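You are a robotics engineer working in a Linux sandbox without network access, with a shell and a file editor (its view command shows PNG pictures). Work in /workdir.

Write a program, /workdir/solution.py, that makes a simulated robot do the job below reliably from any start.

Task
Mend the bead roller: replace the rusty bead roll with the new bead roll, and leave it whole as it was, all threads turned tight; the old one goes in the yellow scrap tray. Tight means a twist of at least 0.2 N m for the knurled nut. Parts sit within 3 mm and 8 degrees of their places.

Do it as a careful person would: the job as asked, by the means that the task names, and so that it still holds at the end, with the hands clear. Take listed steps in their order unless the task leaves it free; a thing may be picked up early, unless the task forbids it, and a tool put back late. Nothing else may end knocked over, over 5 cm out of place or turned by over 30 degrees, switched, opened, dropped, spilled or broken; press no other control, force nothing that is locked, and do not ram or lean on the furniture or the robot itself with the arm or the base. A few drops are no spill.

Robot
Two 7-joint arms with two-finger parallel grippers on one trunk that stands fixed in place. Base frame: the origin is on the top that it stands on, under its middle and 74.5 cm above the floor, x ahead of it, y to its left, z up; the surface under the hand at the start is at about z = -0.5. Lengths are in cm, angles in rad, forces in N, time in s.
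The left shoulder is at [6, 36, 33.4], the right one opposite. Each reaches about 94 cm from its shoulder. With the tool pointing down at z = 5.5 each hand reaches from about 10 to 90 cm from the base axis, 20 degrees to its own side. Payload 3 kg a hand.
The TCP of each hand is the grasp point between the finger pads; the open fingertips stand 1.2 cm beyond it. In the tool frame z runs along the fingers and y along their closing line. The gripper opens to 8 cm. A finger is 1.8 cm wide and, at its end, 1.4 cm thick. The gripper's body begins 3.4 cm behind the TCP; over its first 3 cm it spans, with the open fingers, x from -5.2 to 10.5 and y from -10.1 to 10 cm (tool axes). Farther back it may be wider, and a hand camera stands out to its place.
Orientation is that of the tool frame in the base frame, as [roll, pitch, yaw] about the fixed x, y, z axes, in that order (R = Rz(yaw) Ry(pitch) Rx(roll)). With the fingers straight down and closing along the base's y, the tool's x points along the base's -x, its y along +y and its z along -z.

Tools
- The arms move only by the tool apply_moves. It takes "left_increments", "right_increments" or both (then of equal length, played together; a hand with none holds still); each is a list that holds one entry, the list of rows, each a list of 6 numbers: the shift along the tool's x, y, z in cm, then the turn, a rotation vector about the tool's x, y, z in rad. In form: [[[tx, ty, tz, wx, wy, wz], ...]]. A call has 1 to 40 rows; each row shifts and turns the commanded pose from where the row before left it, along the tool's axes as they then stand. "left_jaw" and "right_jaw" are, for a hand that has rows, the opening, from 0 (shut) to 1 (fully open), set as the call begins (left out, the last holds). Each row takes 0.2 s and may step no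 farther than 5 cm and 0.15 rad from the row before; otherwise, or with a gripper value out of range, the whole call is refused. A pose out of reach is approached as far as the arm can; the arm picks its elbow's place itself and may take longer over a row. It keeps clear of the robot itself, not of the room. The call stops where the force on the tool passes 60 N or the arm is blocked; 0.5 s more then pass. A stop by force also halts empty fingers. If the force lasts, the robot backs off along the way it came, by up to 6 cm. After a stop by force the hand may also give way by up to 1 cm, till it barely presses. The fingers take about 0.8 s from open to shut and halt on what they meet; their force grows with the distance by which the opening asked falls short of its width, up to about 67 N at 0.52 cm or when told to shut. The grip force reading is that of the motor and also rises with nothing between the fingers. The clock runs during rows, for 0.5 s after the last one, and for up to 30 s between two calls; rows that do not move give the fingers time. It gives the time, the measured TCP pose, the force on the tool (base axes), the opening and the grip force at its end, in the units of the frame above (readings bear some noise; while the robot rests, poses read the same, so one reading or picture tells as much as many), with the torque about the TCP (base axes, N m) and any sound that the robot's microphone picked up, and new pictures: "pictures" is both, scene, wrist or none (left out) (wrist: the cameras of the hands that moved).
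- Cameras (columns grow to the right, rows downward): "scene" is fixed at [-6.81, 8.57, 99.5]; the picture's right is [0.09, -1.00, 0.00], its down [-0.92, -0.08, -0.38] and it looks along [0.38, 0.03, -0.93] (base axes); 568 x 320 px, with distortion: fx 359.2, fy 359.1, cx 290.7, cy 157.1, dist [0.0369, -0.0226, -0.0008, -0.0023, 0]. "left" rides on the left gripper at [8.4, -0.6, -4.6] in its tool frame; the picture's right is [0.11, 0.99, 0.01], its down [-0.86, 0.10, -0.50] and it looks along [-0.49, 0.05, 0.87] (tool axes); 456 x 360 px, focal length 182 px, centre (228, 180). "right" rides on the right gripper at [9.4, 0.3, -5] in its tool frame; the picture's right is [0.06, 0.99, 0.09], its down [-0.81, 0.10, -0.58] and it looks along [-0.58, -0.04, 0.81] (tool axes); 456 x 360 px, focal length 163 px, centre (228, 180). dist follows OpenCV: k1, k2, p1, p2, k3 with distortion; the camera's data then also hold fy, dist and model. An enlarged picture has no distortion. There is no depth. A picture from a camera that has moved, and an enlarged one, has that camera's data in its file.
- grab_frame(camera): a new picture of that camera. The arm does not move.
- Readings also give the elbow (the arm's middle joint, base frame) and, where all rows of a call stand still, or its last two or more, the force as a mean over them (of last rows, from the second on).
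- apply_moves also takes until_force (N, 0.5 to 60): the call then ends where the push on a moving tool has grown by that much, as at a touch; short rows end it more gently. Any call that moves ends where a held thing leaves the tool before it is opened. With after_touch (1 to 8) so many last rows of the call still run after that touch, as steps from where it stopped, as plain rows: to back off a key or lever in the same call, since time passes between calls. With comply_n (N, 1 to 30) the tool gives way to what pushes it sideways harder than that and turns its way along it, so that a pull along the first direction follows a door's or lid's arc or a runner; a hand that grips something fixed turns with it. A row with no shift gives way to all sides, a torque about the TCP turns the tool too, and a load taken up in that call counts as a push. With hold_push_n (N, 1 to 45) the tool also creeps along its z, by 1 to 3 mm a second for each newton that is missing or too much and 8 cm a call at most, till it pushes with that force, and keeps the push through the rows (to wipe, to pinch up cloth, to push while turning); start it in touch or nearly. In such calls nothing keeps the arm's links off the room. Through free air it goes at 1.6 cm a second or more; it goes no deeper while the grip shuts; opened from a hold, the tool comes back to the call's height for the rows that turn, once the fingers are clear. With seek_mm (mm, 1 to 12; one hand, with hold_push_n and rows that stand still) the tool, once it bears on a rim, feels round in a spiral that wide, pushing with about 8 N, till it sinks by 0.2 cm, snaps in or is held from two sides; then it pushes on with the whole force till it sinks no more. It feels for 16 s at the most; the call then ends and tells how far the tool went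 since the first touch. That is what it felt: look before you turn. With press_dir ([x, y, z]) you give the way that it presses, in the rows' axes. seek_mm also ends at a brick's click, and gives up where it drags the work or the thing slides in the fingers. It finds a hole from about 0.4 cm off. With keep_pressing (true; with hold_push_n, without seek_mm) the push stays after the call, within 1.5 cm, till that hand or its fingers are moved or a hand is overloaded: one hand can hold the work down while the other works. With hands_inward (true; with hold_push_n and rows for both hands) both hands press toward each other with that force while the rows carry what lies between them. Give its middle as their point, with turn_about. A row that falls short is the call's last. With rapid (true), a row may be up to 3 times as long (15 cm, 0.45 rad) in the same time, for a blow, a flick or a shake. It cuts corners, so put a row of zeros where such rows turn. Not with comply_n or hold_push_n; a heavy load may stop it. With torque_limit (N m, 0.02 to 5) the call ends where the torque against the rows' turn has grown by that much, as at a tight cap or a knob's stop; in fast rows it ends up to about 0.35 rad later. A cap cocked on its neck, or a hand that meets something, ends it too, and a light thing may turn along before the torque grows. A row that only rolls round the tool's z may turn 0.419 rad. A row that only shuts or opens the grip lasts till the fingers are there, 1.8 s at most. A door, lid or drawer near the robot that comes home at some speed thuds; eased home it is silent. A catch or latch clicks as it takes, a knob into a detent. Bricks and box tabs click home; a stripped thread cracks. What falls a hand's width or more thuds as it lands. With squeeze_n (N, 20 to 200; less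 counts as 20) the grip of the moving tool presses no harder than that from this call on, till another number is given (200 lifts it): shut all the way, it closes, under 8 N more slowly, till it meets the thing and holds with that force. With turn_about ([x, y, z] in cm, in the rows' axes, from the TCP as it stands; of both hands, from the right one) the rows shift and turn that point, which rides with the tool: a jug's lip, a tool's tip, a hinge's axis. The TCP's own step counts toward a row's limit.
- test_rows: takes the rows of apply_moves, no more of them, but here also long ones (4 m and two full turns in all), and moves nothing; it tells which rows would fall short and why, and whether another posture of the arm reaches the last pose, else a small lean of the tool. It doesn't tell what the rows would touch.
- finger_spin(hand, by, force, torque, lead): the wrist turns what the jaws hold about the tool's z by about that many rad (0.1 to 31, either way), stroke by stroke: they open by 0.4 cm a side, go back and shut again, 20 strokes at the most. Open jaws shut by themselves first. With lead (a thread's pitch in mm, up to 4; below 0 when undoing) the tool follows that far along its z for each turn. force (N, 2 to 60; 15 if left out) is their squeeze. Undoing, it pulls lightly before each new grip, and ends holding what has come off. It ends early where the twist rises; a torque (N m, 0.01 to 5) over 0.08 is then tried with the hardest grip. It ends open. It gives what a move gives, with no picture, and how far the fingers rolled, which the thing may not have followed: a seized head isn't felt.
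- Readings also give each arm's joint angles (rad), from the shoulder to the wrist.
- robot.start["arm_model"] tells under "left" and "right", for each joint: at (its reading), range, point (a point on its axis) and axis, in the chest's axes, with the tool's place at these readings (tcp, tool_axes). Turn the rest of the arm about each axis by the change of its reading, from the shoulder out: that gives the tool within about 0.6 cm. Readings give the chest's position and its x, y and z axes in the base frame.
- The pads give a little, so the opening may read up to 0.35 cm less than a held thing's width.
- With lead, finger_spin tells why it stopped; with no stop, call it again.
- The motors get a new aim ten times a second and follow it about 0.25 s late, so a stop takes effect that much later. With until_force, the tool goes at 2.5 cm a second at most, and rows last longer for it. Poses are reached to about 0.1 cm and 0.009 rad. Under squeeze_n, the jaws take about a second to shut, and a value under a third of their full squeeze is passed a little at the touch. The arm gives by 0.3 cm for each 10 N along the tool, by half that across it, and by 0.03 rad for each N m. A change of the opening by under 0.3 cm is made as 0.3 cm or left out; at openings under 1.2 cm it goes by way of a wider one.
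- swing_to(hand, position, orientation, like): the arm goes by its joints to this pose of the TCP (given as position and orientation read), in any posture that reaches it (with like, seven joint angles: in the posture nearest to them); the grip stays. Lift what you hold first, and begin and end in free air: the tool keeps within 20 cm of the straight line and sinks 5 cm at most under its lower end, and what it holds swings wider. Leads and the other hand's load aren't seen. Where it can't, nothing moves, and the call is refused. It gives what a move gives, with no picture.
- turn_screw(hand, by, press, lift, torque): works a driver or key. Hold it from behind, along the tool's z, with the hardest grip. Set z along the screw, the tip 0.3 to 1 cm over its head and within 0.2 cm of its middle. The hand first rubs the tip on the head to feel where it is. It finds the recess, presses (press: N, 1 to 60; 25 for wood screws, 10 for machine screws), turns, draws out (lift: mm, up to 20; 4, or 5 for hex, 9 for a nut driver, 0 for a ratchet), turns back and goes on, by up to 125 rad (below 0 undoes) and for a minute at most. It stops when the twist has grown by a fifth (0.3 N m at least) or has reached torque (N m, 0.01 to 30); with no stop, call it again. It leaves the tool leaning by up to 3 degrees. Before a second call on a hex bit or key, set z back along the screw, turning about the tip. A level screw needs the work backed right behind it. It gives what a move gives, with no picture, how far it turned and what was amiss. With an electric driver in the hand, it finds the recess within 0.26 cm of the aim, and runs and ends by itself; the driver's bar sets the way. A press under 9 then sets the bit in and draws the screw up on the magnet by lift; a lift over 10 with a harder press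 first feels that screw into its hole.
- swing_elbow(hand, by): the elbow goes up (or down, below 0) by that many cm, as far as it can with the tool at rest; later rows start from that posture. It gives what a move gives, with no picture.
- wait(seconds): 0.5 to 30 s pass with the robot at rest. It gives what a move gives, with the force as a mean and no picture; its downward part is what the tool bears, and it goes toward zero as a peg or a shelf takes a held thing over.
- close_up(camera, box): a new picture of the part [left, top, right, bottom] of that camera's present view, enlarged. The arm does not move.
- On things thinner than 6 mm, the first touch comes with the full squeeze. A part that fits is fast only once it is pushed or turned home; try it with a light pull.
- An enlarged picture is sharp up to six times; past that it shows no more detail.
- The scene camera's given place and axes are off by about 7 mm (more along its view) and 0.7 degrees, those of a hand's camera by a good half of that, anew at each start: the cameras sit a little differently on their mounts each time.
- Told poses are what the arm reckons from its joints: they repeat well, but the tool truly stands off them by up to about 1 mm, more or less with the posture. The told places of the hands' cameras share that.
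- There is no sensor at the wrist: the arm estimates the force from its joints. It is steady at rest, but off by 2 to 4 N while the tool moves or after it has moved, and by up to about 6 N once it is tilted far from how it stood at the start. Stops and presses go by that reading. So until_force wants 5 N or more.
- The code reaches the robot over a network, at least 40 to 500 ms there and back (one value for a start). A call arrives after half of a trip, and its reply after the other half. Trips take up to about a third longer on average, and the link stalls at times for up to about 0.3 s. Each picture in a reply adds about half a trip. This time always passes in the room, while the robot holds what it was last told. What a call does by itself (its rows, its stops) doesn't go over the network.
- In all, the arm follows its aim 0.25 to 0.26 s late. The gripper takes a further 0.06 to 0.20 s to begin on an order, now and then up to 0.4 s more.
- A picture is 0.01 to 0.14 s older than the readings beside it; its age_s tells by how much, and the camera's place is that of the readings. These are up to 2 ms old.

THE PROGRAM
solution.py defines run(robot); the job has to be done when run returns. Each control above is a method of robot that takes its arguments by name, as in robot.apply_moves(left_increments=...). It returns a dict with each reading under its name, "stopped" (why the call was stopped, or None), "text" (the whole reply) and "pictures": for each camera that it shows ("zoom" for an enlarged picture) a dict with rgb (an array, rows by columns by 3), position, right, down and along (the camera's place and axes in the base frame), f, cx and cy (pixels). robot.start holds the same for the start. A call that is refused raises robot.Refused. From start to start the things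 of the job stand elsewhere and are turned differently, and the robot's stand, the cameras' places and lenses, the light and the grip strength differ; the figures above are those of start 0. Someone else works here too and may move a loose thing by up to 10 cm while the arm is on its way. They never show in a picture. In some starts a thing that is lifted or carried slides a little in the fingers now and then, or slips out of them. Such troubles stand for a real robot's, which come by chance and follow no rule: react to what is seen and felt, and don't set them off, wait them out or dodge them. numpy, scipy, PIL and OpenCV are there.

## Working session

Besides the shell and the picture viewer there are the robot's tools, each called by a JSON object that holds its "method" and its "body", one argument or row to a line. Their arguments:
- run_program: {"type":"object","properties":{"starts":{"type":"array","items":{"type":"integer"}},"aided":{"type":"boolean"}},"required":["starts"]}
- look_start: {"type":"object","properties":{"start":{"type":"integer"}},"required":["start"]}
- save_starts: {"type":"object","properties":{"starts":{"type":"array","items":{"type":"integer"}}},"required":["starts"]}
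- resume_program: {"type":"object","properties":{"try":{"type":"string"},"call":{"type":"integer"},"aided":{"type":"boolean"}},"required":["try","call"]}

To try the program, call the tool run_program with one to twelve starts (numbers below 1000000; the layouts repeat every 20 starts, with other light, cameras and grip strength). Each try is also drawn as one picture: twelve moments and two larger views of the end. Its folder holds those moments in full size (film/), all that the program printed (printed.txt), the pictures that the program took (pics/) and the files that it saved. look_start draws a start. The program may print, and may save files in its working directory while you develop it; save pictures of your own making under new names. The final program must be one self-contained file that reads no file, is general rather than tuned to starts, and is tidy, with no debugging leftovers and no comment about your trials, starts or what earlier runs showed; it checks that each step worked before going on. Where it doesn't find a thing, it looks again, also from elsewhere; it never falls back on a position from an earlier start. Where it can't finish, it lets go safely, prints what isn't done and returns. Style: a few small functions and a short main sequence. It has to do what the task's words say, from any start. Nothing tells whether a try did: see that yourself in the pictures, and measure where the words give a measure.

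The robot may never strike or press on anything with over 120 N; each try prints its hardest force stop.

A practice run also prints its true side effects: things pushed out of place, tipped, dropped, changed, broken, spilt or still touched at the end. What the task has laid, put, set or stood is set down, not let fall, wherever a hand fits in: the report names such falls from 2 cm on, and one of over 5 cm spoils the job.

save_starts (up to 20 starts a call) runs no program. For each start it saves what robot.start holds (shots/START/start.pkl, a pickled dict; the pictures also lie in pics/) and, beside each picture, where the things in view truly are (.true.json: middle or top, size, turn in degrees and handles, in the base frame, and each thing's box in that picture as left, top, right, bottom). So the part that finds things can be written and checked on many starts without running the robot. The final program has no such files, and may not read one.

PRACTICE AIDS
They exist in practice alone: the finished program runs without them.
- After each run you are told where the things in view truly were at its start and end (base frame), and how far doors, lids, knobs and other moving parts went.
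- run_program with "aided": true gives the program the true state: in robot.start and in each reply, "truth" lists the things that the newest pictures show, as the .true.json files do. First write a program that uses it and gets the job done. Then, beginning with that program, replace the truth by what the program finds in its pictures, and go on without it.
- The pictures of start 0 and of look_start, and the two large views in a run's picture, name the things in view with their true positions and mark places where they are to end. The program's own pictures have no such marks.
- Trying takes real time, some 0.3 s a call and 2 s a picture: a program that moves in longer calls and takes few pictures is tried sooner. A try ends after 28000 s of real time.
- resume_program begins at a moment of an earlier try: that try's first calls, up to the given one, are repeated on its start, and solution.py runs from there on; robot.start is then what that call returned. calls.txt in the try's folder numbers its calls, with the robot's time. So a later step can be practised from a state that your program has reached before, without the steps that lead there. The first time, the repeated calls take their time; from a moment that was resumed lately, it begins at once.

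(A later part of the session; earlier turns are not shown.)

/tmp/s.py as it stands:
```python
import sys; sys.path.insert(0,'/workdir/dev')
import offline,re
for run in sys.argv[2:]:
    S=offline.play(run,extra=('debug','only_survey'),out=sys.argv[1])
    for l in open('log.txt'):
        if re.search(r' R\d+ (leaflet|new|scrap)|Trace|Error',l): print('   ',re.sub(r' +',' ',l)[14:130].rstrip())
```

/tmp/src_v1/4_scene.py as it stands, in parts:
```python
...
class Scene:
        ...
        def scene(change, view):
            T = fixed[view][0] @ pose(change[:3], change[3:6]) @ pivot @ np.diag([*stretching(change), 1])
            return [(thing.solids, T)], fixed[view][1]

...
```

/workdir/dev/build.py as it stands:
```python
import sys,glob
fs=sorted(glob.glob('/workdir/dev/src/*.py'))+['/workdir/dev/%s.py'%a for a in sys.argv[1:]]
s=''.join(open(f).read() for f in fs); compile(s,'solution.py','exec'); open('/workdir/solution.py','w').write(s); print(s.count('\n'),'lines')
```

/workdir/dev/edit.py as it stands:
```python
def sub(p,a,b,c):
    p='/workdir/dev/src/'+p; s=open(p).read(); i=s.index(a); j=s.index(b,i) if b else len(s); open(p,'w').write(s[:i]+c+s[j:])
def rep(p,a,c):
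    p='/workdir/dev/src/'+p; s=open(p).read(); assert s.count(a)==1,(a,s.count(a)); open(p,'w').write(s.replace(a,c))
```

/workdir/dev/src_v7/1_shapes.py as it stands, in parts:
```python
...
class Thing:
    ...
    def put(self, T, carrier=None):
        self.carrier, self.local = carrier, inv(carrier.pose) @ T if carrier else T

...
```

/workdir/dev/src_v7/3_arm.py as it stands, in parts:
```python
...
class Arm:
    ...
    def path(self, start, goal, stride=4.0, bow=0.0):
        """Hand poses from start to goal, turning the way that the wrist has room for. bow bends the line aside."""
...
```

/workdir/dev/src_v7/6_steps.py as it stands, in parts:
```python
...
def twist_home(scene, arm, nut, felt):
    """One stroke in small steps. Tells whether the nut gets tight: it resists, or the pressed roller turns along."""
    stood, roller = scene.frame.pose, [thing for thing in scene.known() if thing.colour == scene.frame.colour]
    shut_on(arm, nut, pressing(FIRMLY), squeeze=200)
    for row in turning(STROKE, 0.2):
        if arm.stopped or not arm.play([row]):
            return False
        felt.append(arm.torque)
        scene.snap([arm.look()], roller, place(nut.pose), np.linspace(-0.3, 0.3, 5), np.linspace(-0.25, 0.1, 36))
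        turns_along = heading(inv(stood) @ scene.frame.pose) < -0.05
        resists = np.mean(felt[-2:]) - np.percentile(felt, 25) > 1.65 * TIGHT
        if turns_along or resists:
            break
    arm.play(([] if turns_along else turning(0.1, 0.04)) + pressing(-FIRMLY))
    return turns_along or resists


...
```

```bash
cd /workdir && sed -n 596,712p runs/038_start96/log.txt | cut -c1-210
```

```text
 930.6 518   . apply_ l 10 {'squeeze_n': 20, 'torque_limit': 0.3, 'left_jaw': 0.0} [32.27  8.03 11.2 ] F [ 1.8 -2.3  0.3] Mz -0.15 w 2.79 q [ 0.61  0.    0.21  2.78  0.    0.35 -2.68] 
 934.0 519   . apply_ l 12 {'left_jaw': 0.49} [32.23  8.09 11.22] F [-0.4 -1.2 -0.3] Mz -0.13 w 3.88 q [ 0.59  0.    0.23  2.78 -0.    0.35  1.11] 
 937.4 520   . apply_ l 10 {'squeeze_n': 20, 'torque_limit': 0.3, 'left_jaw': 0.0} [32.21  8.07 11.13] F [ 0.2 -0.8 -1. ] Mz -0.18 w 2.79 q [ 0.55  0.    0.27  2.78 -0.    0.35 -2.67] 
 940.5 521   . apply_ l 11 {'left_jaw': 0.49} [32.2   8.07 11.15] F [ 0.5 -0.1 -0.5] Mz -0.18 w 3.88 q [0.54 0.   0.28 2.79 0.01 0.35 1.1 ] 
 944.1 522   . apply_ l 10 {'squeeze_n': 20, 'torque_limit': 0.3, 'left_jaw': 0.0} [32.24  8.05 11.08] F [ 1.2 -1.2 -0.5] Mz -0.17 w 2.79 q [ 0.5   0.01  0.31  2.78 -0.    0.35 -2.68] 
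 947.3 523   . apply_ l 12 {'left_jaw': 0.49} [32.25  8.07 11.04] F [ 0.5 -1.4 -0.3] Mz -0.25 w 3.88 q [0.51 0.01 0.3  2.78 0.   0.34 1.11] 
 951.5 524   . apply_ l 10 {'squeeze_n': 20, 'torque_limit': 0.3, 'left_jaw': 0.0} [32.19  8.07 10.95] F [-0.4  0.3 -0.6] Mz -0.25 w 2.79 q [ 0.46  0.01  0.36  2.78 -0.    0.35 -2.67] 
 954.6 525   . apply_ l 11 {'left_jaw': 0.49} [32.27  8.02 10.96] F [-0.2 -0.2 -0.8] Mz -0.2 w 3.88 q [ 0.49  0.01  0.33  2.78 -0.01  0.35  1.11] 
 958.1 526   . apply_ l 10 {'squeeze_n': 20, 'torque_limit': 0.3, 'left_jaw': 0.0} [32.2   8.06 10.88] F [ 1.6 -1.  -0.6] Mz -0.15 w 2.79 q [ 0.42  0.02  0.39  2.78 -0.    0.35 -2.67] 
 961.1 527   . apply_ l 11 {'left_jaw': 0.49} [32.21  8.05 10.86] F [-1.   0.2 -1.1] Mz -0.25 w 3.88 q [ 0.48  0.02  0.34  2.78 -0.01  0.34  1.11] 
 965.1 528   . apply_ l 10 {'squeeze_n': 20, 'torque_limit': 0.3, 'left_jaw': 0.0} [32.25  8.03 10.78] F [-0.7 -1.1 -1.4] Mz -0.09 w 2.79 q [ 0.39  0.02  0.42  2.78 -0.02  0.34 -2.65] 
 968.4 529   . apply_ l 11 {'left_jaw': 0.49} [32.22  8.08 10.74] F [-0.9 -0.7  0.3] Mz -0.27 w 3.88 q [ 0.47  0.02  0.35  2.78 -0.02  0.34  1.12] 
 972.4 530   . apply_ l 10 {'squeeze_n': 20, 'torque_limit': 0.3, 'left_jaw': 0.0} [32.22  8.05 10.67] F [ 1.2 -0.6  0. ] Mz -0.22 w 2.79 q [ 0.36  0.02  0.45  2.78 -0.02  0.34 -2.67] 
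 975.7 531   . apply_ l 12 {'left_jaw': 0.49} [32.24  8.05 10.74] F [ 0.9 -1.4 -0.3] Mz -0.17 w 3.88 q [ 0.46  0.02  0.35  2.78 -0.03  0.34  1.13] 
 979.5 532   . apply_ l 10 {'squeeze_n': 20, 'torque_limit': 0.3, 'left_jaw': 0.0} [32.26  8.02 10.56] F [-0.9  0.5 -0.5] Mz -0.21 w 2.79 q [ 0.34  0.03  0.47  2.78 -0.03  0.34 -2.65] 
 982.5 533   . apply_ l 11 {'left_jaw': 0.49} [32.23  8.05 10.67] F [0.9 0.2 0.1] Mz -0.26 w 3.88 q [ 0.44  0.02  0.37  2.78 -0.02  0.34  1.12] 
 986.1 534   . apply_ l 10 {'squeeze_n': 20, 'torque_limit': 0.3, 'left_jaw': 0.0} [32.24  8.03 10.64] F [-0.1 -1.8 -0.8] Mz -0.31 w 2.79 q [ 0.34  0.03  0.47  2.78 -0.03  0.34 -2.56] 
 989.4 535   . apply_ l 11 {'left_jaw': 0.49} [32.27  8.03 10.63] F [ 1.8 -1.1  0.7] Mz -0.29 w 3.88 q [ 0.45  0.02  0.37  2.78 -0.03  0.33  1.13] 
 989.4 535   > twist_home left knurled nut
 992.4 536    . apply_ l 11 {'squeeze_n': 200, 'left_jaw': 0.0} [32.37  7.88 10.61] F [-2.3  4.6 32.4] Mz -0.35 w 2.69 q [ 0.44  0.03  0.37  2.77 -0.04  0.34  1.14] 
 993.2 537    . apply_ l 1  [32.41  7.81 10.58] F [-5.5  5.4 33.6] Mz -0.38 w 2.69 q [ 0.43  0.03  0.38  2.77 -0.04  0.34  0.94] 
 994.2 539    . apply_ l 1  [32.4   7.8  10.58] F [-2.5  2.1 33.9] Mz -0.38 w 2.69 q [ 0.41  0.03  0.4   2.77 -0.05  0.33  0.75] 
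 995.3 541    . apply_ l 1  [32.4   7.8  10.58] F [-3.3  1.1 32. ] Mz -0.31 w 2.69 q [ 0.39  0.04  0.42  2.77 -0.04  0.33  0.55] 
 996.3 543    . apply_ l 1  [32.4   7.79 10.57] F [-3.2  2.2 33.3] Mz -0.14 w 2.69 q [ 0.37  0.04  0.44  2.77 -0.05  0.33  0.35] 
 997.4 545    . apply_ l 1  [32.4   7.78 10.57] F [-3.4  4.7 32.2] Mz -0.06 w 2.69 q [ 0.35  0.04  0.46  2.77 -0.05  0.33  0.15] 
 998.4 547    . apply_ l 1  [32.39  7.78 10.56] F [-2.9  3.6 31.8] Mz -0.15 w 2.69 q [ 0.33  0.04  0.47  2.77 -0.04  0.33 -0.05] 
 999.5 549    . apply_ l 1  [32.39  7.78 10.56] F [-6.   1.  31.4] Mz -0.15 w 2.69 q [ 0.31  0.04  0.49  2.77 -0.04  0.33 -0.25] 
1000.6 551    . apply_ l 1  [32.38  7.78 10.55] F [-6.3  1.3 33.4] Mz -0.31 w 2.69 q [ 0.29  0.04  0.52  2.78 -0.04  0.32 -0.45] 
1001.7 553    . apply_ l 1  [32.38  7.77 10.55] F [-6.4  1.7 34.1] Mz -0.21 w 2.69 q [ 0.27  0.04  0.54  2.77 -0.04  0.33 -0.65] 
1002.7 555    . apply_ l 1  [32.38  7.77 10.55] F [-5.3  0.1 35.1] Mz -0.26 w 2.69 q [ 0.25  0.04  0.56  2.77 -0.04  0.33 -0.85] 
1003.8 557    . apply_ l 1  [32.37  7.77 10.54] F [-5.4  3.9 35.2] Mz -0.13 w 2.69 q [ 0.23  0.04  0.58  2.77 -0.04  0.33 -1.05] 
1004.9 559    . apply_ l 1  [32.37  7.77 10.54] F [-4.7  3.8 37.3] Mz -0.1 w 2.69 q [ 0.21  0.04  0.6   2.77 -0.04  0.33 -1.24] 
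1006.0 561    . apply_ l 1  [32.36  7.77 10.53] F [-5.6  3.8 38.3] Mz -0.08 w 2.69 q [ 0.19  0.04  0.61  2.77 -0.06  0.33 -1.43] 
1007.2 563    . apply_ l 1  [32.36  7.78 10.53] F [-5.5  1.8 38. ] Mz -0.11 w 2.69 q [ 0.17  0.04  0.64  2.77 -0.06  0.34 -1.63] 
1008.2 565    . apply_ l 1  [32.36  7.79 10.53] F [-4.7  2.8 36.7] Mz -0.12 w 2.69 q [ 0.14  0.04  0.66  2.77 -0.07  0.34 -1.82] 
1009.2 567    . apply_ l 1  [32.38  7.78 10.53] F [-6.5  5.2 38.7] Mz 0.0 w 2.69 q [ 0.12  0.04  0.68  2.77 -0.07  0.34 -2.01] 
1010.3 569    . apply_ l 1  [32.41  7.77 10.52] F [-5.9  2.3 38.1] Mz -0.27 w 2.69 q [ 0.1   0.04  0.7   2.77 -0.09  0.34 -2.2 ] 
1011.3 571    . apply_ l 1  [32.48  7.7  10.49] F [-1.8  1.7 37.1] Mz -0.27 w 2.69 q [ 0.07  0.05  0.72  2.77 -0.11  0.33 -2.38] 
1012.4 573    . apply_ l 1  [32.48  7.71 10.49] F [-3.7  2.8 35.8] Mz -0.36 w 2.69 q [ 0.04  0.05  0.75  2.77 -0.11  0.33 -2.58] 
1016.0 575    . apply_ l 13  [32.21  8.13 10.5 ] F [-0.8 -1.4 -0.4] Mz -0.28 w 2.69 q [ 0.03  0.04  0.77  2.78 -0.08  0.34 -2.71] 
1016.0 575    = twist_home 0.0
1019.3 576   . apply_ l 12 {'left_jaw': 0.49} [32.23  8.03 10.61] F [-0.2 -0.1 -0.6] Mz -0.33 w 3.88 q [ 0.23  0.03  0.58  2.78 -0.05  0.34  1.14] 
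1019.3 576   > twist_home left knurled nut
1022.3 577    . apply_ l 11 {'squeeze_n': 200, 'left_jaw': 0.0} [32.41  7.81 10.63] F [-3.6  4.1 37.1] Mz -0.31 w 2.72 q [ 0.22  0.04  0.58  2.77 -0.07  0.34  1.15] 
1023.2 578    . apply_ l 1  [32.41  7.81 10.63] F [-2.4  3.4 37.6] Mz -0.19 w 2.72 q [ 0.2   0.04  0.6   2.77 -0.07  0.34  0.95] 
1024.2 580    . apply_ l 1  [32.42  7.79 10.62] F [-4.4  2.4 36.9] Mz -0.18 w 2.72 q [ 0.18  0.04  0.62  2.77 -0.07  0.34  0.76] 
1025.3 582    . apply_ l 1  [32.42  7.79 10.62] F [-3.8  5.1 37.3] Mz -0.32 w 2.72 q [ 0.16  0.04  0.64  2.77 -0.07  0.33  0.56] 
1026.4 584    . apply_ l 1  [32.45  7.73 10.6 ] F [-5.6  4.2 38. ] Mz -0.38 w 2.72 q [ 0.14  0.04  0.66  2.77 -0.09  0.33  0.36] 
1027.5 586    . apply_ l 1  [32.45  7.73 10.6 ] F [-2.1  4.7 40.8] Mz -0.24 w 2.72 q [ 0.12  0.04  0.68  2.77 -0.09  0.33  0.17] 
1028.5 588    . apply_ l 1  [32.45  7.73 10.59] F [-5.1  5.9 42.8] Mz -0.32 w 2.72 q [ 0.09  0.04  0.7   2.77 -0.09  0.33 -0.03] 
1029.6 590    . apply_ l 1  [32.46  7.72 10.59] F [-4.   5.3 41.3] Mz -0.36 w 2.72 q [ 0.07  0.04  0.73  2.77 -0.09  0.33 -0.23] 
1030.6 592    . apply_ l 1  [32.48  7.69 10.58] F [-7.1  3.5 44.5] Mz -0.25 w 2.72 q [ 0.04  0.04  0.76  2.77 -0.09  0.33 -0.43] 
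1031.7 594    . apply_ l 1  [32.5   7.68 10.58] F [-2.4  4.4 43.9] Mz -0.29 w 2.72 q [ 0.01  0.05  0.79  2.77 -0.09  0.33 -0.62] 
1032.8 596    . apply_ l 1  [32.54  7.68 10.61] F [-5.3  5.9 49.8] Mz -0.28 w 2.72 q [-0.1   0.06  0.89  2.77 -0.11  0.33 -0.8 ] 
1033.8 598    . apply_ l 1  [32.54  7.67 10.59] F [-2.9  7.1 52.5] Mz -0.14 w 2.72 q [-0.12  0.06  0.91  2.77 -0.14  0.33 -0.98] 
1034.8 600    . apply_ l 1  [32.54  7.67 10.58] F [-6.3  3.7 49.7] Mz 0.13 w 2.72 q [-0.16  0.06  0.94  2.77 -0.15  0.34 -1.18] 
1035.9 602    . apply_ l 1  [32.52  7.67 10.46] F [-5.2  1.9 47.1] Mz 0.19 w 2.69 q [-0.18  0.07  0.96  2.77 -0.18  0.33 -1.34] 
1039.4 604    . apply_ l 13  [32.05  8.21 10.36] F [ 1.6 -2.1 -9.4] Mz -0.13 w 2.62 q [-0.22  0.05  1.01  2.79 -0.12  0.32 -1.49] 
1039.4 604    = twist_home 1.0
1040.8 605   . apply_ l 3 {'left_jaw': 0.49} [32.21  8.02 14.66] F [ 0.5  0.2 -0.7] Mz -0.23 w 3.94 q [-0.12 -0.2   1.01  2.77  0.35  0.5  -1.83] 
1040.8 606   m138 bead roller OK - sc [0.46 0.73] d [ 0.2   0.32 -0.  ] [0.0, 0.0, 0.001] ERR [ 0.74 -0.21 -0.03] yaw -0 tilt 0/0 #0 0.1s
1040.8 607   m139 knurled nut OK bead  sc [0.77 1.  ] d [ 0.56 -0.15  0.11] [-0.003, 0.008, -0.047] ERR [0.12 0.11 0.24] yaw 12 tilt 0/0 #1 0.1s
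1040.8 607   !! TROUBLE the knurled nut is not in its seat
1040.8 607  > screw_on knurled nut
1040.8 607   grip 2.9 left [32.21  8.31 10.72] in part [0.   0.   1.55] lean 0.01 twist 1.80 strain 0.00 clear 0.59 0.0s
1040.8 607   > reach_for knurled nut left
1045.7 608    . apply_ l 18 {'left_jaw': 0.49} [32.16  8.25 17.71] F [ 0.6 -1.8 -1.9] Mz -0.13 w 3.94 q [-0.4  -0.67  1.33  2.71  0.91  0.86  0.36] 
1045.7 609    m140 bead roller OK - sc [0.64 0.75] d [ 0.05 -0.09 -0.  ] [0.0, 0.0, 0.003] ERR [ 0.78 -0.29 -0.03] yaw -0 tilt 0/0 #0 0.1s
1045.7 610    m141 knurled nut OK bead  sc [0.67 1.  ] d [ 0.05  0.08 -0.48] [-0.002, 0.006, 0.041] ERR [ 0.09 -0.02 -0.24] yaw 15 tilt 0/1 #1 0.1s
1048.7 611    . apply_ l 4 {'until_force': 9} [32.14  8.17 13.3 ] F [ 0.   0.1 -0.1] Mz -0.25 w 3.94 q [-0.56 -0.58  1.55  2.71  0.99  0.7   0.37] 
1048.7 612    m142 bead roller OK - sc [0.43 0.77] d [ 0.01 -0.01 -0.  ] [0.0, 0.0, -0.001] ERR [ 0.79 -0.3  -0.04] yaw -0 tilt 0/0 #0 0.1s
1048.7 613    m143 knurled nut OK bead  sc [0.84 1.  ] d [0.07 0.01 0.14] [0.004, -0.001, -0.003] ERR [ 0.03 -0.02 -0.11] yaw 14 tilt 0/1 #1 0.1s
1051.6 614    . apply_ l 8 {'until_force': 9} [32.16  8.23 10.33] F [ 1.2 -2.2  0.2] Mz -0.27 w 3.94 q [-0.72 -0.56  1.74  2.7   1.07  0.62  0.31] 
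1051.6 614   > twist_home left knurled nut
1054.9 615    . apply_ l 11 {'squeeze_n': 200, 'left_jaw': 0.0} [32.34  8.11 10.29] F [-5.6  3.5 41. ] Mz -0.42 w 2.69 q [-0.73 -0.55  1.75  2.69  1.07  0.62  0.31] 
1055.8 616    . apply_ l 1  [32.42  8.05 10.31] F [-2.2  0.  40.7] Mz 0.38 w 2.69 q [-0.74 -0.52  1.76  2.7   1.04  0.59  0.15] 
1056.8 618    . apply_ l 1  [32.53  7.96 10.29] F [ 1.6 -0.7 41.2] Mz -0.25 w 2.65 q [-0.76 -0.48  1.77  2.7   1.    0.55 -0.03] 
1059.7 620    . apply_ l 10  [32.16  8.21 10.3 ] F [ 3.8 -1.1  1.9] Mz -0.44 w 2.65 q [-0.74 -0.48  1.76  2.71  1.    0.56 -0.04] 
1059.7 620    = twist_home 1.0
1061.1 621   . apply_ l 3 {'left_jaw': 0.49} [32.08  8.21 14.32] F [ 1.2 -1.3 -1.2] Mz -0.15 w 3.94 q [-0.48 -0.53  1.46  2.73  0.9   0.68  0.03] 
1061.1 622   m144 bead roller OK - sc [0.89 1.  ] d [-0.33  0.13 -0.01] [0.0, 0.0, 0.004] ERR [-0.03 -0.09 -0.04] yaw -0 tilt 0/0 #0 0.1s
1061.1 623   m145 knurled nut OK bead  sc [0.69 0.99] d [-0.44  0.09  0.4 ] [0.002, -0.019, 0.071] ERR [-0.34  0.05  0.29] yaw 33 tilt 0/0 #1 0.2s
1061.1 623   !! TROUBLE the knurled nut is not in its seat
1061.1 623  > screw_on knurled nut
1061.1 623   grip 2.6 left [31.77  8.25 10.77] in part [0.   0.   1.55] lean 0.01 twist 1.83 strain 0.00 clear 0.66 0.0s
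1061.1 623   > reach_for knurled nut left
1063.2 624    . apply_ l 4 {'left_jaw': 0.49} [31.83  8.23 17.82] F [ 1.8 -2.7 -1.7] Mz -0.18 w 3.94 q [-0.39 -0.69  1.32  2.71  0.92  0.89  0.39] 
1063.2 625    m146 bead roller OK - sc [0.86 0.77] d [ 0.04 -0.    0.01] [0.0, 0.0, -0.001] ERR [ 0.01 -0.09 -0.04] yaw -0 tilt 0/0 #0 0.1s
1063.2 626    m147 knurled nut OK bead  sc [0.76 0.98] d [-0.06  0.05  0.06] [-0.001, -0.001, -0.001] ERR [-0.26 -0.02  0.35] yaw 33 tilt 0/0 #0 0.1s
1066.0 627    . apply_ l 4 {'until_force': 9} [31.88  8.21 13.87] F [-0.5 -1.  -0.8] Mz -0.09 w 3.94 q [-0.53 -0.61  1.51  2.71  0.98  0.77  0.36] 
1066.0 628    m148 bead roller OK - sc [0.91 0.81] d [-0.03 -0.    0.  ] [0.0, 0.0, 0.002] ERR [-0.02 -0.1  -0.03] yaw -0 tilt 0/0 #0 0.1s
1066.0 629    m149 knurled nut OK bead  sc [0.77 1.  ] d [-0.09 -0.03 -0.2 ] [0.006, -0.003, -0.014] ERR [-0.2  -0.02  0.16] yaw 32 tilt 0/1 #1 0.1s
1069.1 630    . apply_ l 8 {'until_force': 9} [31.92  8.26 10.57] F [ 1.  -1.8  0.8] Mz -0.28 w 3.94 q [-0.7  -0.55  1.71  2.7   1.06  0.65  0.29] 
1072.3 631   . apply_ l 6 {'squeeze_n': 20, 'torque_limit': 0.3, 'left_jaw': 0.0} [31.96  8.14 10.55] F [0.6 1.  1. ] Mz -0.21 w 2.79 q [-0.79 -0.28  1.75  2.74  0.7   0.44 -0.81] stopped in row 6 (left hand): 
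1074.3 632   . apply_ l 6 {'left_jaw': 0.49} [31.92  8.19 10.54] F [-0.6 -0.8 -1.9] Mz -0.08 w 3.98 q [-0.7  -0.57  1.72  2.7   1.08  0.67  0.36] 
1076.4 633   . apply_ l 3 {'squeeze_n': 20, 'torque_limit': 0.3, 'left_jaw': 0.0} [31.92  8.17 10.55] F [1.5 0.2 1.1] Mz -0.36 w 2.69 q [-0.7  -0.56  1.72  2.7   1.06  0.66  0.34] stopped in row 3 (left hand): 
1077.8 634   . apply_ l 3 {'left_jaw': 0.49} [31.92  8.18 10.54] F [ 1.  -1.  -0.7] Mz -0.2 w 3.98 q [-0.7  -0.56  1.72  2.69  1.07  0.66  0.36] 
1080.2 635   . apply_ l 3 {'squeeze_n': 20, 'torque_limit': 0.3, 'left_jaw': 0.0} [31.88  8.16 10.55] F [ 0.5 -4.8  0.8] Mz -0.2 w 2.69 q [-0.71 -0.53  1.72  2.7   1.04  0.63  0.24] stopped in row 3 (left hand)
1081.6 636   . apply_ l 3 {'left_jaw': 0.49} [31.88  8.18 10.53] F [ 0.5 -2.  -1. ] Mz -0.33 w 3.88 q [-0.7  -0.56  1.72  2.7   1.06  0.65  0.37] 
1081.6 636   > twist_home left knurled nut
1084.7 637    . apply_ l 11 {'squeeze_n': 200, 'left_jaw': 0.0} [32.03  8.07 10.5 ] F [-6.6  2.  40.4] Mz -0.39 w 2.69 q [-0.72 -0.55  1.73  2.69  1.06  0.65  0.36] 
1085.5 638    . apply_ l 1  [32.11  7.97 10.34] F [-3.1  1.5 33. ] Mz 0.16 w 2.62 q [-0.74 -0.52  1.75  2.69  1.03  0.62  0.2 ] 
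1088.3 640    . apply_ l 10  [31.9   8.17 10.33] F [ 1.7 -2.5 -2.6] Mz -0.34 w 2.62 q [-0.73 -0.52  1.74  2.7   1.03  0.62  0.19] 
1088.3 640    = twist_home 1.0
1089.8 641   . apply_ l 3 {'left_jaw': 0.49} [31.92  8.14 14.61] F [ 1.3 -2.5 -1.3] Mz -0.39 w 3.91 q [-0.49 -0.58  1.46  2.71  0.94  0.75  0.25] 
1089.8 642   m150 bead roller OK - sc [0.88 0.91] d [-0.26  0.33  0.  ] [0.0, 0.0, -0.036] ERR [-0.04 -0.06 -0.03] yaw 0 tilt 0/0 #0 0.1s
1089.8 643   m151 knurled nut OK bead  sc [0.8 1. ] d [-0.01  0.    0.01] [-0.0, 0.0, -0.002] ERR [-0.1  -0.07  0.14] yaw 33 tilt 0/1 #0 0.1s
1089.8 643  > slide_roller bridge bar
1089.8 643   grip 0.1 right [25.56 12.52  9.6 ] in part [0.  0.  1.4] lean 0.01 twist 0.55 strain 0.00 clear 1.98 0.0s
1089.8 643   > reach_for bridge bar right
1094.0 644    . apply_ l 14  [38.   56.03 35.06] F [ 0.6 -0.4 -2.5] Mz -0.24 w 3.91 q [-0.98 -0.42  0.45  2.38  0.01  1.39 -0.6 ] 
1099.4 645    . apply_ r 20 {'right_jaw': 0.5} [25.41 12.36 16.57] F [ 0.4 -1.4  0.3] Mz -0.01 w 3.94 q [ 1.29  0.18 -0.1   2.32  0.03  0.65 -1.36] 
1099.4 646    m152 bead roller OK - sc [0.87 1.  ] d [ 0.04  0.05 -0.01] [0.0, 0.0, -0.003] ERR [ 0.   -0.01 -0.04] yaw 0 tilt 0/0 #0 0.1s
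1099.4 646    m153 bridge bar OK bead  sc [0.9  0.98] d [-0.02  0.   -0.03] [-0.0, -0.0, 0.001] ERR [ 0.11 -0.04 -0.06] yaw 0 tilt 0/0 #0 0.1s
1102.8 647    . apply_ r 4 {'until_force': 9} [25.58 12.68 12.52] F [1.  0.8 2.2] Mz 0.22 w 3.94 q [ 1.32  0.28 -0.13  2.31  0.08  0.56 -1.39] 
1102.8 648    m154 bead roller OK - sc [0.88 1.  ] d [-0.01 -0.03 -0.01] [0.0, 0.0, 0.0] ERR [-0.01 -0.03 -0.05] yaw 0 tilt 0/0 #0 0.1s
1102.8 648    m155 bridge bar OK bead  sc [0.85 0.98] d [ 0.05 -0.01 -0.01] [0.0, 0.002, 0.0] ERR [ 0.06 -0.03 -0.08] yaw 0 tilt 0/0 #0 0.1s
```

```bash
cd /workdir && python3 - <<'E'
import sys; sys.path.insert(0,'/workdir/dev')
from edit import *
rep('6_steps.py',"""        felt.append(arm.torque)
""","""        felt.append(arm.torque)
        scene.frame.put(stood)
""")
E
cat dev/src/1_shapes.py | sed -n 1,307p
```

```text
"""Mend the bead roller: take it apart, scrap the rusty roll, fit the new one and put it together again.

Every thing has a shape of convex pieces. It is found by its colour and measured by laying the edges of that shape
on the pictures of the hand cameras. Lengths are in cm, angles in rad.
"""
import contextlib
import itertools
from functools import cached_property

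import cv2
import numpy as np
from scipy.spatial import ConvexHull, cKDTree
from scipy.spatial.transform import Rotation


class Trouble(Exception):
    """A step has not worked."""


# ---------------------------------------------------------------- poses

def pose(at=(0, 0, 0), turn=(0, 0, 0)):
    """A 4x4 pose from a place and a rotation vector or matrix."""
    T = np.eye(4)
    T[:3, :3] = turn if np.ndim(turn) == 2 else cv2.Rodrigues(np.array(turn, float))[0]
    T[:3, 3] = at
    return T


def level(at, yaw):
    return pose(at, (0, 0, yaw))


def pointing(at, yaw, pitch=0.0):
    """A hand pose with the fingers down. The camera is on the side that yaw points to; pitch raises that side."""
    return level(at, yaw) @ pose(turn=(np.pi, 0, 0)) @ pose(turn=(0, pitch, 0))


def raised(T, by):
    return pose((0, 0, by)) @ T


def drawn_back(hand, by):
    return hand @ pose((0, 0, -by))


def inv(T):
    return np.linalg.inv(T)


def apply(T, points):
    """The points as moved by a pose, or by each of many poses."""
    shift = T[:3, 3] if T.ndim == 2 else T[:, None, :3, 3]
    return np.asarray(points, float) @ np.swapaxes(T[..., :3, :3], -1, -2) + shift


def place(T):
    return T[..., :3, 3]


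def heading(T):
    return np.arctan2(T[..., 1, 0], T[..., 0, 0])


def lean(hand):
    """The angle between the fingers and straight down."""
    return np.arccos(np.clip(-hand[..., 2, 2], -1, 1))


def tilt(T):
    """The angle between a thing's own z and straight up."""
    return np.pi - lean(T)


def turn_of(T):
    return Rotation.from_matrix(T[:3, :3]).as_rotvec()


def norm(v):
    return np.linalg.norm(v, axis=-1)


def unit(v):
    return v / (norm(v)[..., None] + 1e-12)


def wrap(angle):
    return (angle + np.pi) % (2 * np.pi) - np.pi


# ---------------------------------------------------------------- shapes

class Solid:
    """A convex piece of a thing: its faces, and its edges with the two faces that meet there."""

    def __init__(self, points):
        self.points = np.array(points, float)
        hull = ConvexHull(self.points)
        faces = hull.equations
        self.faces = np.unique(faces.round(4), axis=0)
        i, k = np.nonzero(hull.neighbors > np.arange(len(faces))[:, None])
        j = hull.neighbors[i, k]
        bend = np.sum(faces[i, :3] * faces[j, :3], axis=1)
        i, j, k, bend = (a[bend < 0.99999] for a in (i, j, k, bend))
        self.starts = self.points[hull.simplices[i, k - 1]]
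        self.spans = self.points[hull.simplices[i, k - 2]] - self.starts
        self.sides, self.sharp = np.stack([faces[i], faces[j]]), bend < 0.75

    def outline(self, eye, spacing):
        """Points and directions along the edges that show from the eye."""
        front = (self.sides @ np.append(eye, 1) > 0).sum(axis=0)
        shown = (front == 1) | ((front == 2) & self.sharp)
        starts, spans = self.starts[shown], self.spans[shown]
        ends = np.cumsum(np.append(0, norm(spans)))
        along = np.arange(spacing / 2, ends[-1], spacing)
        n = np.searchsorted(ends, along) - 1
        return starts[n] + unit(spans[n]) * (along - ends[n])[:, None], unit(spans[n])

    def hides(self, eye, points, margin=0.01):
        height = self.faces[:, :3] @ eye + self.faces[:, 3] - margin
        rate = (points - eye) @ self.faces[:, :3].T + 1e-12
        t = -height / rate
        return np.where(rate < 0, t, 0).max(axis=1).clip(0) < np.where(rate > 0, t, 1).min(axis=1).clip(None, 1)

    def distance(self, points):
        return (points @ self.faces[:, :3].T + self.faces[:, 3]).max(axis=-1)

    def skin(self, spacing):
        """Points spread over the surface."""
        low, high = self.points.min(axis=0), self.points.max(axis=0)
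        grid = box(*[np.linspace(a, b, int((b - a) / spacing) + 2) for a, b in zip(low, high)])
        heights = grid @ self.faces[:, :3].T + self.faces[:, 3]
        depth = heights.max(axis=1)
        return (grid - depth[:, None] * self.faces[heights.argmax(axis=1), :3])[abs(depth) < spacing / 2]


def box(x, y, z):
    """All points with these coordinates; a single number stands for minus and plus that much."""
    return np.array(list(itertools.product(*[(-a, a) if np.isscalar(a) else a for a in (x, y, z)])), float)


def prism(xs, section):
    return np.array([(x, y, z) for x in xs for y, z in section], float)


def upright(profile, x=0.0, y=0.0):
    """Points of a turned piece, from (height, radius) pairs."""
    angles = np.linspace(0, 2 * np.pi, 36, endpoint=False)
    return np.array([(x + r * np.cos(a), y + r * np.sin(a), h) for h, r in profile for a in angles])


def lying(profile, z=0.0):
    return upright(profile, x=z)[:, ::-1]


def mirrored(pieces, axis=0):
    return pieces + [p * np.where(np.arange(3) == axis, -1, 1) for p in pieces]


def hole(z, radius, x=0.0, y=0.0):
    """A thin disc that stands for the rim of a hole."""
    return upright([(z - 0.1, radius), (z + 0.015, radius)], x, y)


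# The proportions of the things. Their size is measured in the pictures. A first piece is what others may lie on.
CHEEK = prism((4.3, 5.7), [(0.64, 1.2), (3, 1.2), (3, 5.7), (2.2, 8), (0.79, 8), (0.64, 7.85)])
FRAME = [box(10, 5.5, (0, 1.2))] + mirrored(mirrored([CHEEK, hole(1.2, 0.45, 8.6, 4.1)], 1) + [
    box((4.3, 5.7), 0.64, (1.2, 5.7)), lying([(0.6, 1.6), (3.5, 1.6)], 3),
    upright([(1.2, 0.8), (9.4, 0.8)], 8), upright([(9.4, 0.39), (10.85, 0.39), (11, 0.28)], 8)])
ROLL = [lying([(-3.5, 1.6), (3.5, 1.6)]), lying([(-0.45, 1.6), (-0.12, 1.85), (0.12, 1.85), (0.45, 1.6)]),
        lying([(-4.2, 0.8), (4.2, 0.8)]), lying([(-6, 0.52), (-5.9, 0.6), (5.9, 0.6), (6, 0.52)])]
KEEPER = [box(1.055, 1.375, (1.06, 2.4)), box(0.7, 0.56, (0, 1.06))] + mirrored([box((0.78, 1.055), 1.08, (0.37, 1))])
BAR = [box(9.6, 1.5, (0, 0.8))] + mirrored([hole(0.8, 0.45, 8)])
NUT = [upright([(0.4, 1.47), (1.4, 1.47)]), upright([(0, 0.8), (0.4, 0.8)]), hole(1.4, 0.4)]
REST = [box(7.5, 4, (0, 1.15))] + mirrored(
    [box((4.6, 5.6), 1.55, (1.15, 2.75))] + mirrored([box((4.6, 5.6), (0.72, 1.55), (2.75, 3.55))], 1))
TRAY = ([box(9.6, 6.5, (0, 0.4))] + mirrored([box((9.2, 9.6), 6.5, (0, 3))])
        + mirrored([box(9.6, (6.1, 6.5), (0, 3))], 1))
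LEAFLET = [prism((-21, 21), [(0, 0), (19.3, 0), (12.35, 26.5)])]
TRUNK = [upright([(0, 7), (100, 7)])] + mirrored([upright([(0, 8.5), (45, 10)], 6, 36)], 1)
STUD_LENGTH, PITCH = 0.8, 0.125

# The hand in tool axes. A finger's y counts from the face of its pad.
PAD, TIP = 0.28, 1.2
FINGER = [Solid(p) for p in (
    box(0.868, (0, 0.935), (-0.52, 1.01)),
    prism((-0.84, 0.84), [(0.9, -0.52), (1.447, -0.52), (1.447, 0.9), (0.9, 1.01)]),
    np.vstack([box(0.84, (0.776, 1.569), [-0.52]), box(1.11, (1.934, 2.7), [-2.57])]))]
KNUCKLE = [Solid(box(1.15, (1.1, 2.75), (-3.6, -2)))]
PALM = [Solid(np.vstack([box(1.5, 10.1, [-3.4]), box(2.3, 10.3, (-5, -10))]))]
FITTINGS = [Solid(p) for p in (
    box((-5.2, -2.3), 1.4, (-8, -3.8)), np.vstack([box((8, 9.6), 1.5, [-3.8]), box((6.7, 10.9), 1.6, (-5, -7.5))]),
    np.vstack([box([7], 0.7, (-5.5, -7)), box([2], 0.7, (-8, -9.5))]))]
WRIST = Solid(upright([(-10, 6), (-28, 6)]))
FINGER_SKIN = np.vstack([s.skin(0.5) for s in FINGER + KNUCKLE] + [box((-0.8, 0, 0.8), (0, 0.7, 1.4), [TIP])])
HAND_SKIN = np.vstack([s.skin(0.9) for s in PALM + FITTINGS] + [WRIST.skin(3)])


class Thing:
    """A thing with its shape, and its pose on whatever carries it: the frame, a hand or the table.

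    tilts: the turns, from upright, in which it may come to lie.
    """
    grounds = {"mat"}

    def __init__(self, name, colour, pieces, tilts=()):
        self.name, self.colour = name, colour
        self.carrier = self.local = self.last_seen = None
        self.reshape(pieces)
        self.lies = [self.resting(pose(turn=turn)) for turn in ((0, 0, 0), *tilts)]

    def reshape(self, pieces):
        self.solids, self.points = [Solid(p) for p in pieces], np.vstack(pieces)
        self.corners = box(*zip(self.points.min(axis=0), self.points.max(axis=0)))
        self.bounds, self.middle = Solid(self.corners), self.corners.mean(axis=0)
        self.span = np.ptp(self.points, axis=0).max()
        self.small = self.span < 5
        self.skin = np.vstack([s.skin(self.span / 15) for s in self.solids])

    def stretch(self, factors):
        self.reshape([s.points * factors for s in self.solids])

    def resting(self, T):
        """The pose that is turned like T, with the thing's middle over the origin and its lowest point at zero."""
        return pose(-np.append(apply(T, self.middle)[:2], apply(T, self.points)[:, 2].min())) @ T

    @property
    def lost(self):
        return self.local is None or isinstance(self.carrier, Thing) and self.carrier.lost

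    @property
    def pose(self):
        return self.carrier.pose @ self.local if self.carrier else self.local

    def put(self, T, carrier=None):
        self.carrier, self.local = carrier, inv(carrier.pose) @ T if carrier else T

    def lose(self):
        if not self.lost:
            self.last_seen = self.pose
        self.put(None)

    def marks(self):
        """Points that should show the thing's colour, and points round it that should show the ground."""
        x, y, z = self.corners[0] - np.array([1, 1, 0]) * (0.8 + self.span / 30)
        along = np.linspace(-1, 1, 10)
        return (self.skin[np.arange(80) * 7919 % len(self.skin)] * (0.9, 0.9, 1),
                np.vstack([box(x * along, y, [z]), box(x, y * along, [z])]))

    def gaps(self, points):
        """How far each of the points of the base frame is from the thing."""
        if self.lost:
            return np.full(np.shape(points)[:-1], np.inf)
        points = apply(inv(self.pose), points)
        gaps = self.bounds.distance(points)
        near = gaps < 3
        gaps[near] = np.min([solid.distance(points[near]) for solid in self.solids], axis=0)
        return gaps


class Leaflet(Thing):
    def marks(self):
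        """It hides the ground behind it, so it is told by its front edge alone."""
        along = np.linspace(-20, 20, 20)
        return box(along, (1.2, 2), [1]), np.vstack([box(along, [-2], [0]), box((-25, -23, 23, 25), (0, 1, 2), [0])])

    def resting(self, T):
        return T


class Part(Thing):
    """A thing that has a seat on the frame.

    depth: how far it slides down into the seat. width: what the jaws span. grips: hand poses in its own axes.
    turns: the turns that leave it looking the same.
    """
    grounds = {"mat", "wood", "brass", "teal"}

    def __init__(self, name, colour, pieces, seat, depth, width, grips, tilts, turns=(pose(),)):
        super().__init__(name, colour, pieces, tilts)
        self.seat, self.depth, self.width, self.grips, self.turns = pose(seat), depth, width, grips, turns
        self.squeeze, self.misses = 30 if self.small else 45, 0


def make_parts(size):
    """The nuts, the bar, the keepers and the rolls of a roller of this size."""
    def sized(pieces, seat, depth, width):
        return [p * size for p in pieces], np.multiply(seat, size), depth * size, width * size

    def from_above(tip_height):
        return [pointing((0, 0, tip_height + TIP), yaw) for yaw in (0, np.pi)]

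    spins = [level((0, 0, 0), yaw) for yaw in np.arange(12) * np.pi / 6]
    rolls = [spin @ pose(turn=(a, 0, 0)) for spin in spins[::6] for a in np.arange(40) * np.pi / 20]
    on_barrel = [pointing((x * size, 0, 0), 0, pitch) @ pose((0, 0, -PAD))
                 for x in (1.65, -1.65, 2.5, -2.5) for pitch in (0, 0.15, 0.3, 0.45, 0.6)]
    leaning = [(0, pitch, 0) for pitch in (0.15, 0.35, 0.6)]
    toppled = [(0, n * np.pi / 4, 0) for n in (1, 2, 3, 4)]
    on_a_side = [(roll, 0, 0) for roll in (np.pi / 2, 1.17, 0.6, 2.3)]
    nuts = [Part("knurled nut", "brass", *sized(NUT, (x, 0, 10.2), STUD_LENGTH, 2.9), from_above(0.35)[:1], toppled,
                 spins) for x in (8, -8)]
    bar = Part("bridge bar", "teal", *sized(BAR, (0, 0, 9.4), 1.6, 3), from_above(0.2), leaning + on_a_side[:1])
    keepers = [Part("keeper", "brass", *sized(KEEPER, (x, 0, 7), 1, 2.8), from_above(size + 0.35), toppled + on_a_side)
               for x in (5, -5)]
    old, new = (Part(name, colour, *sized(ROLL, (0, 0, 6.3), 2.5, 3.2), on_barrel, leaning, rolls)
                for name, colour in (("rusty roll", "rust"), ("new roll", "grey")))
    return nuts, bar, keepers, old, new
```

```bash
cd /workdir && python3 dev/build.py debug
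```

```text
1702 lines
```

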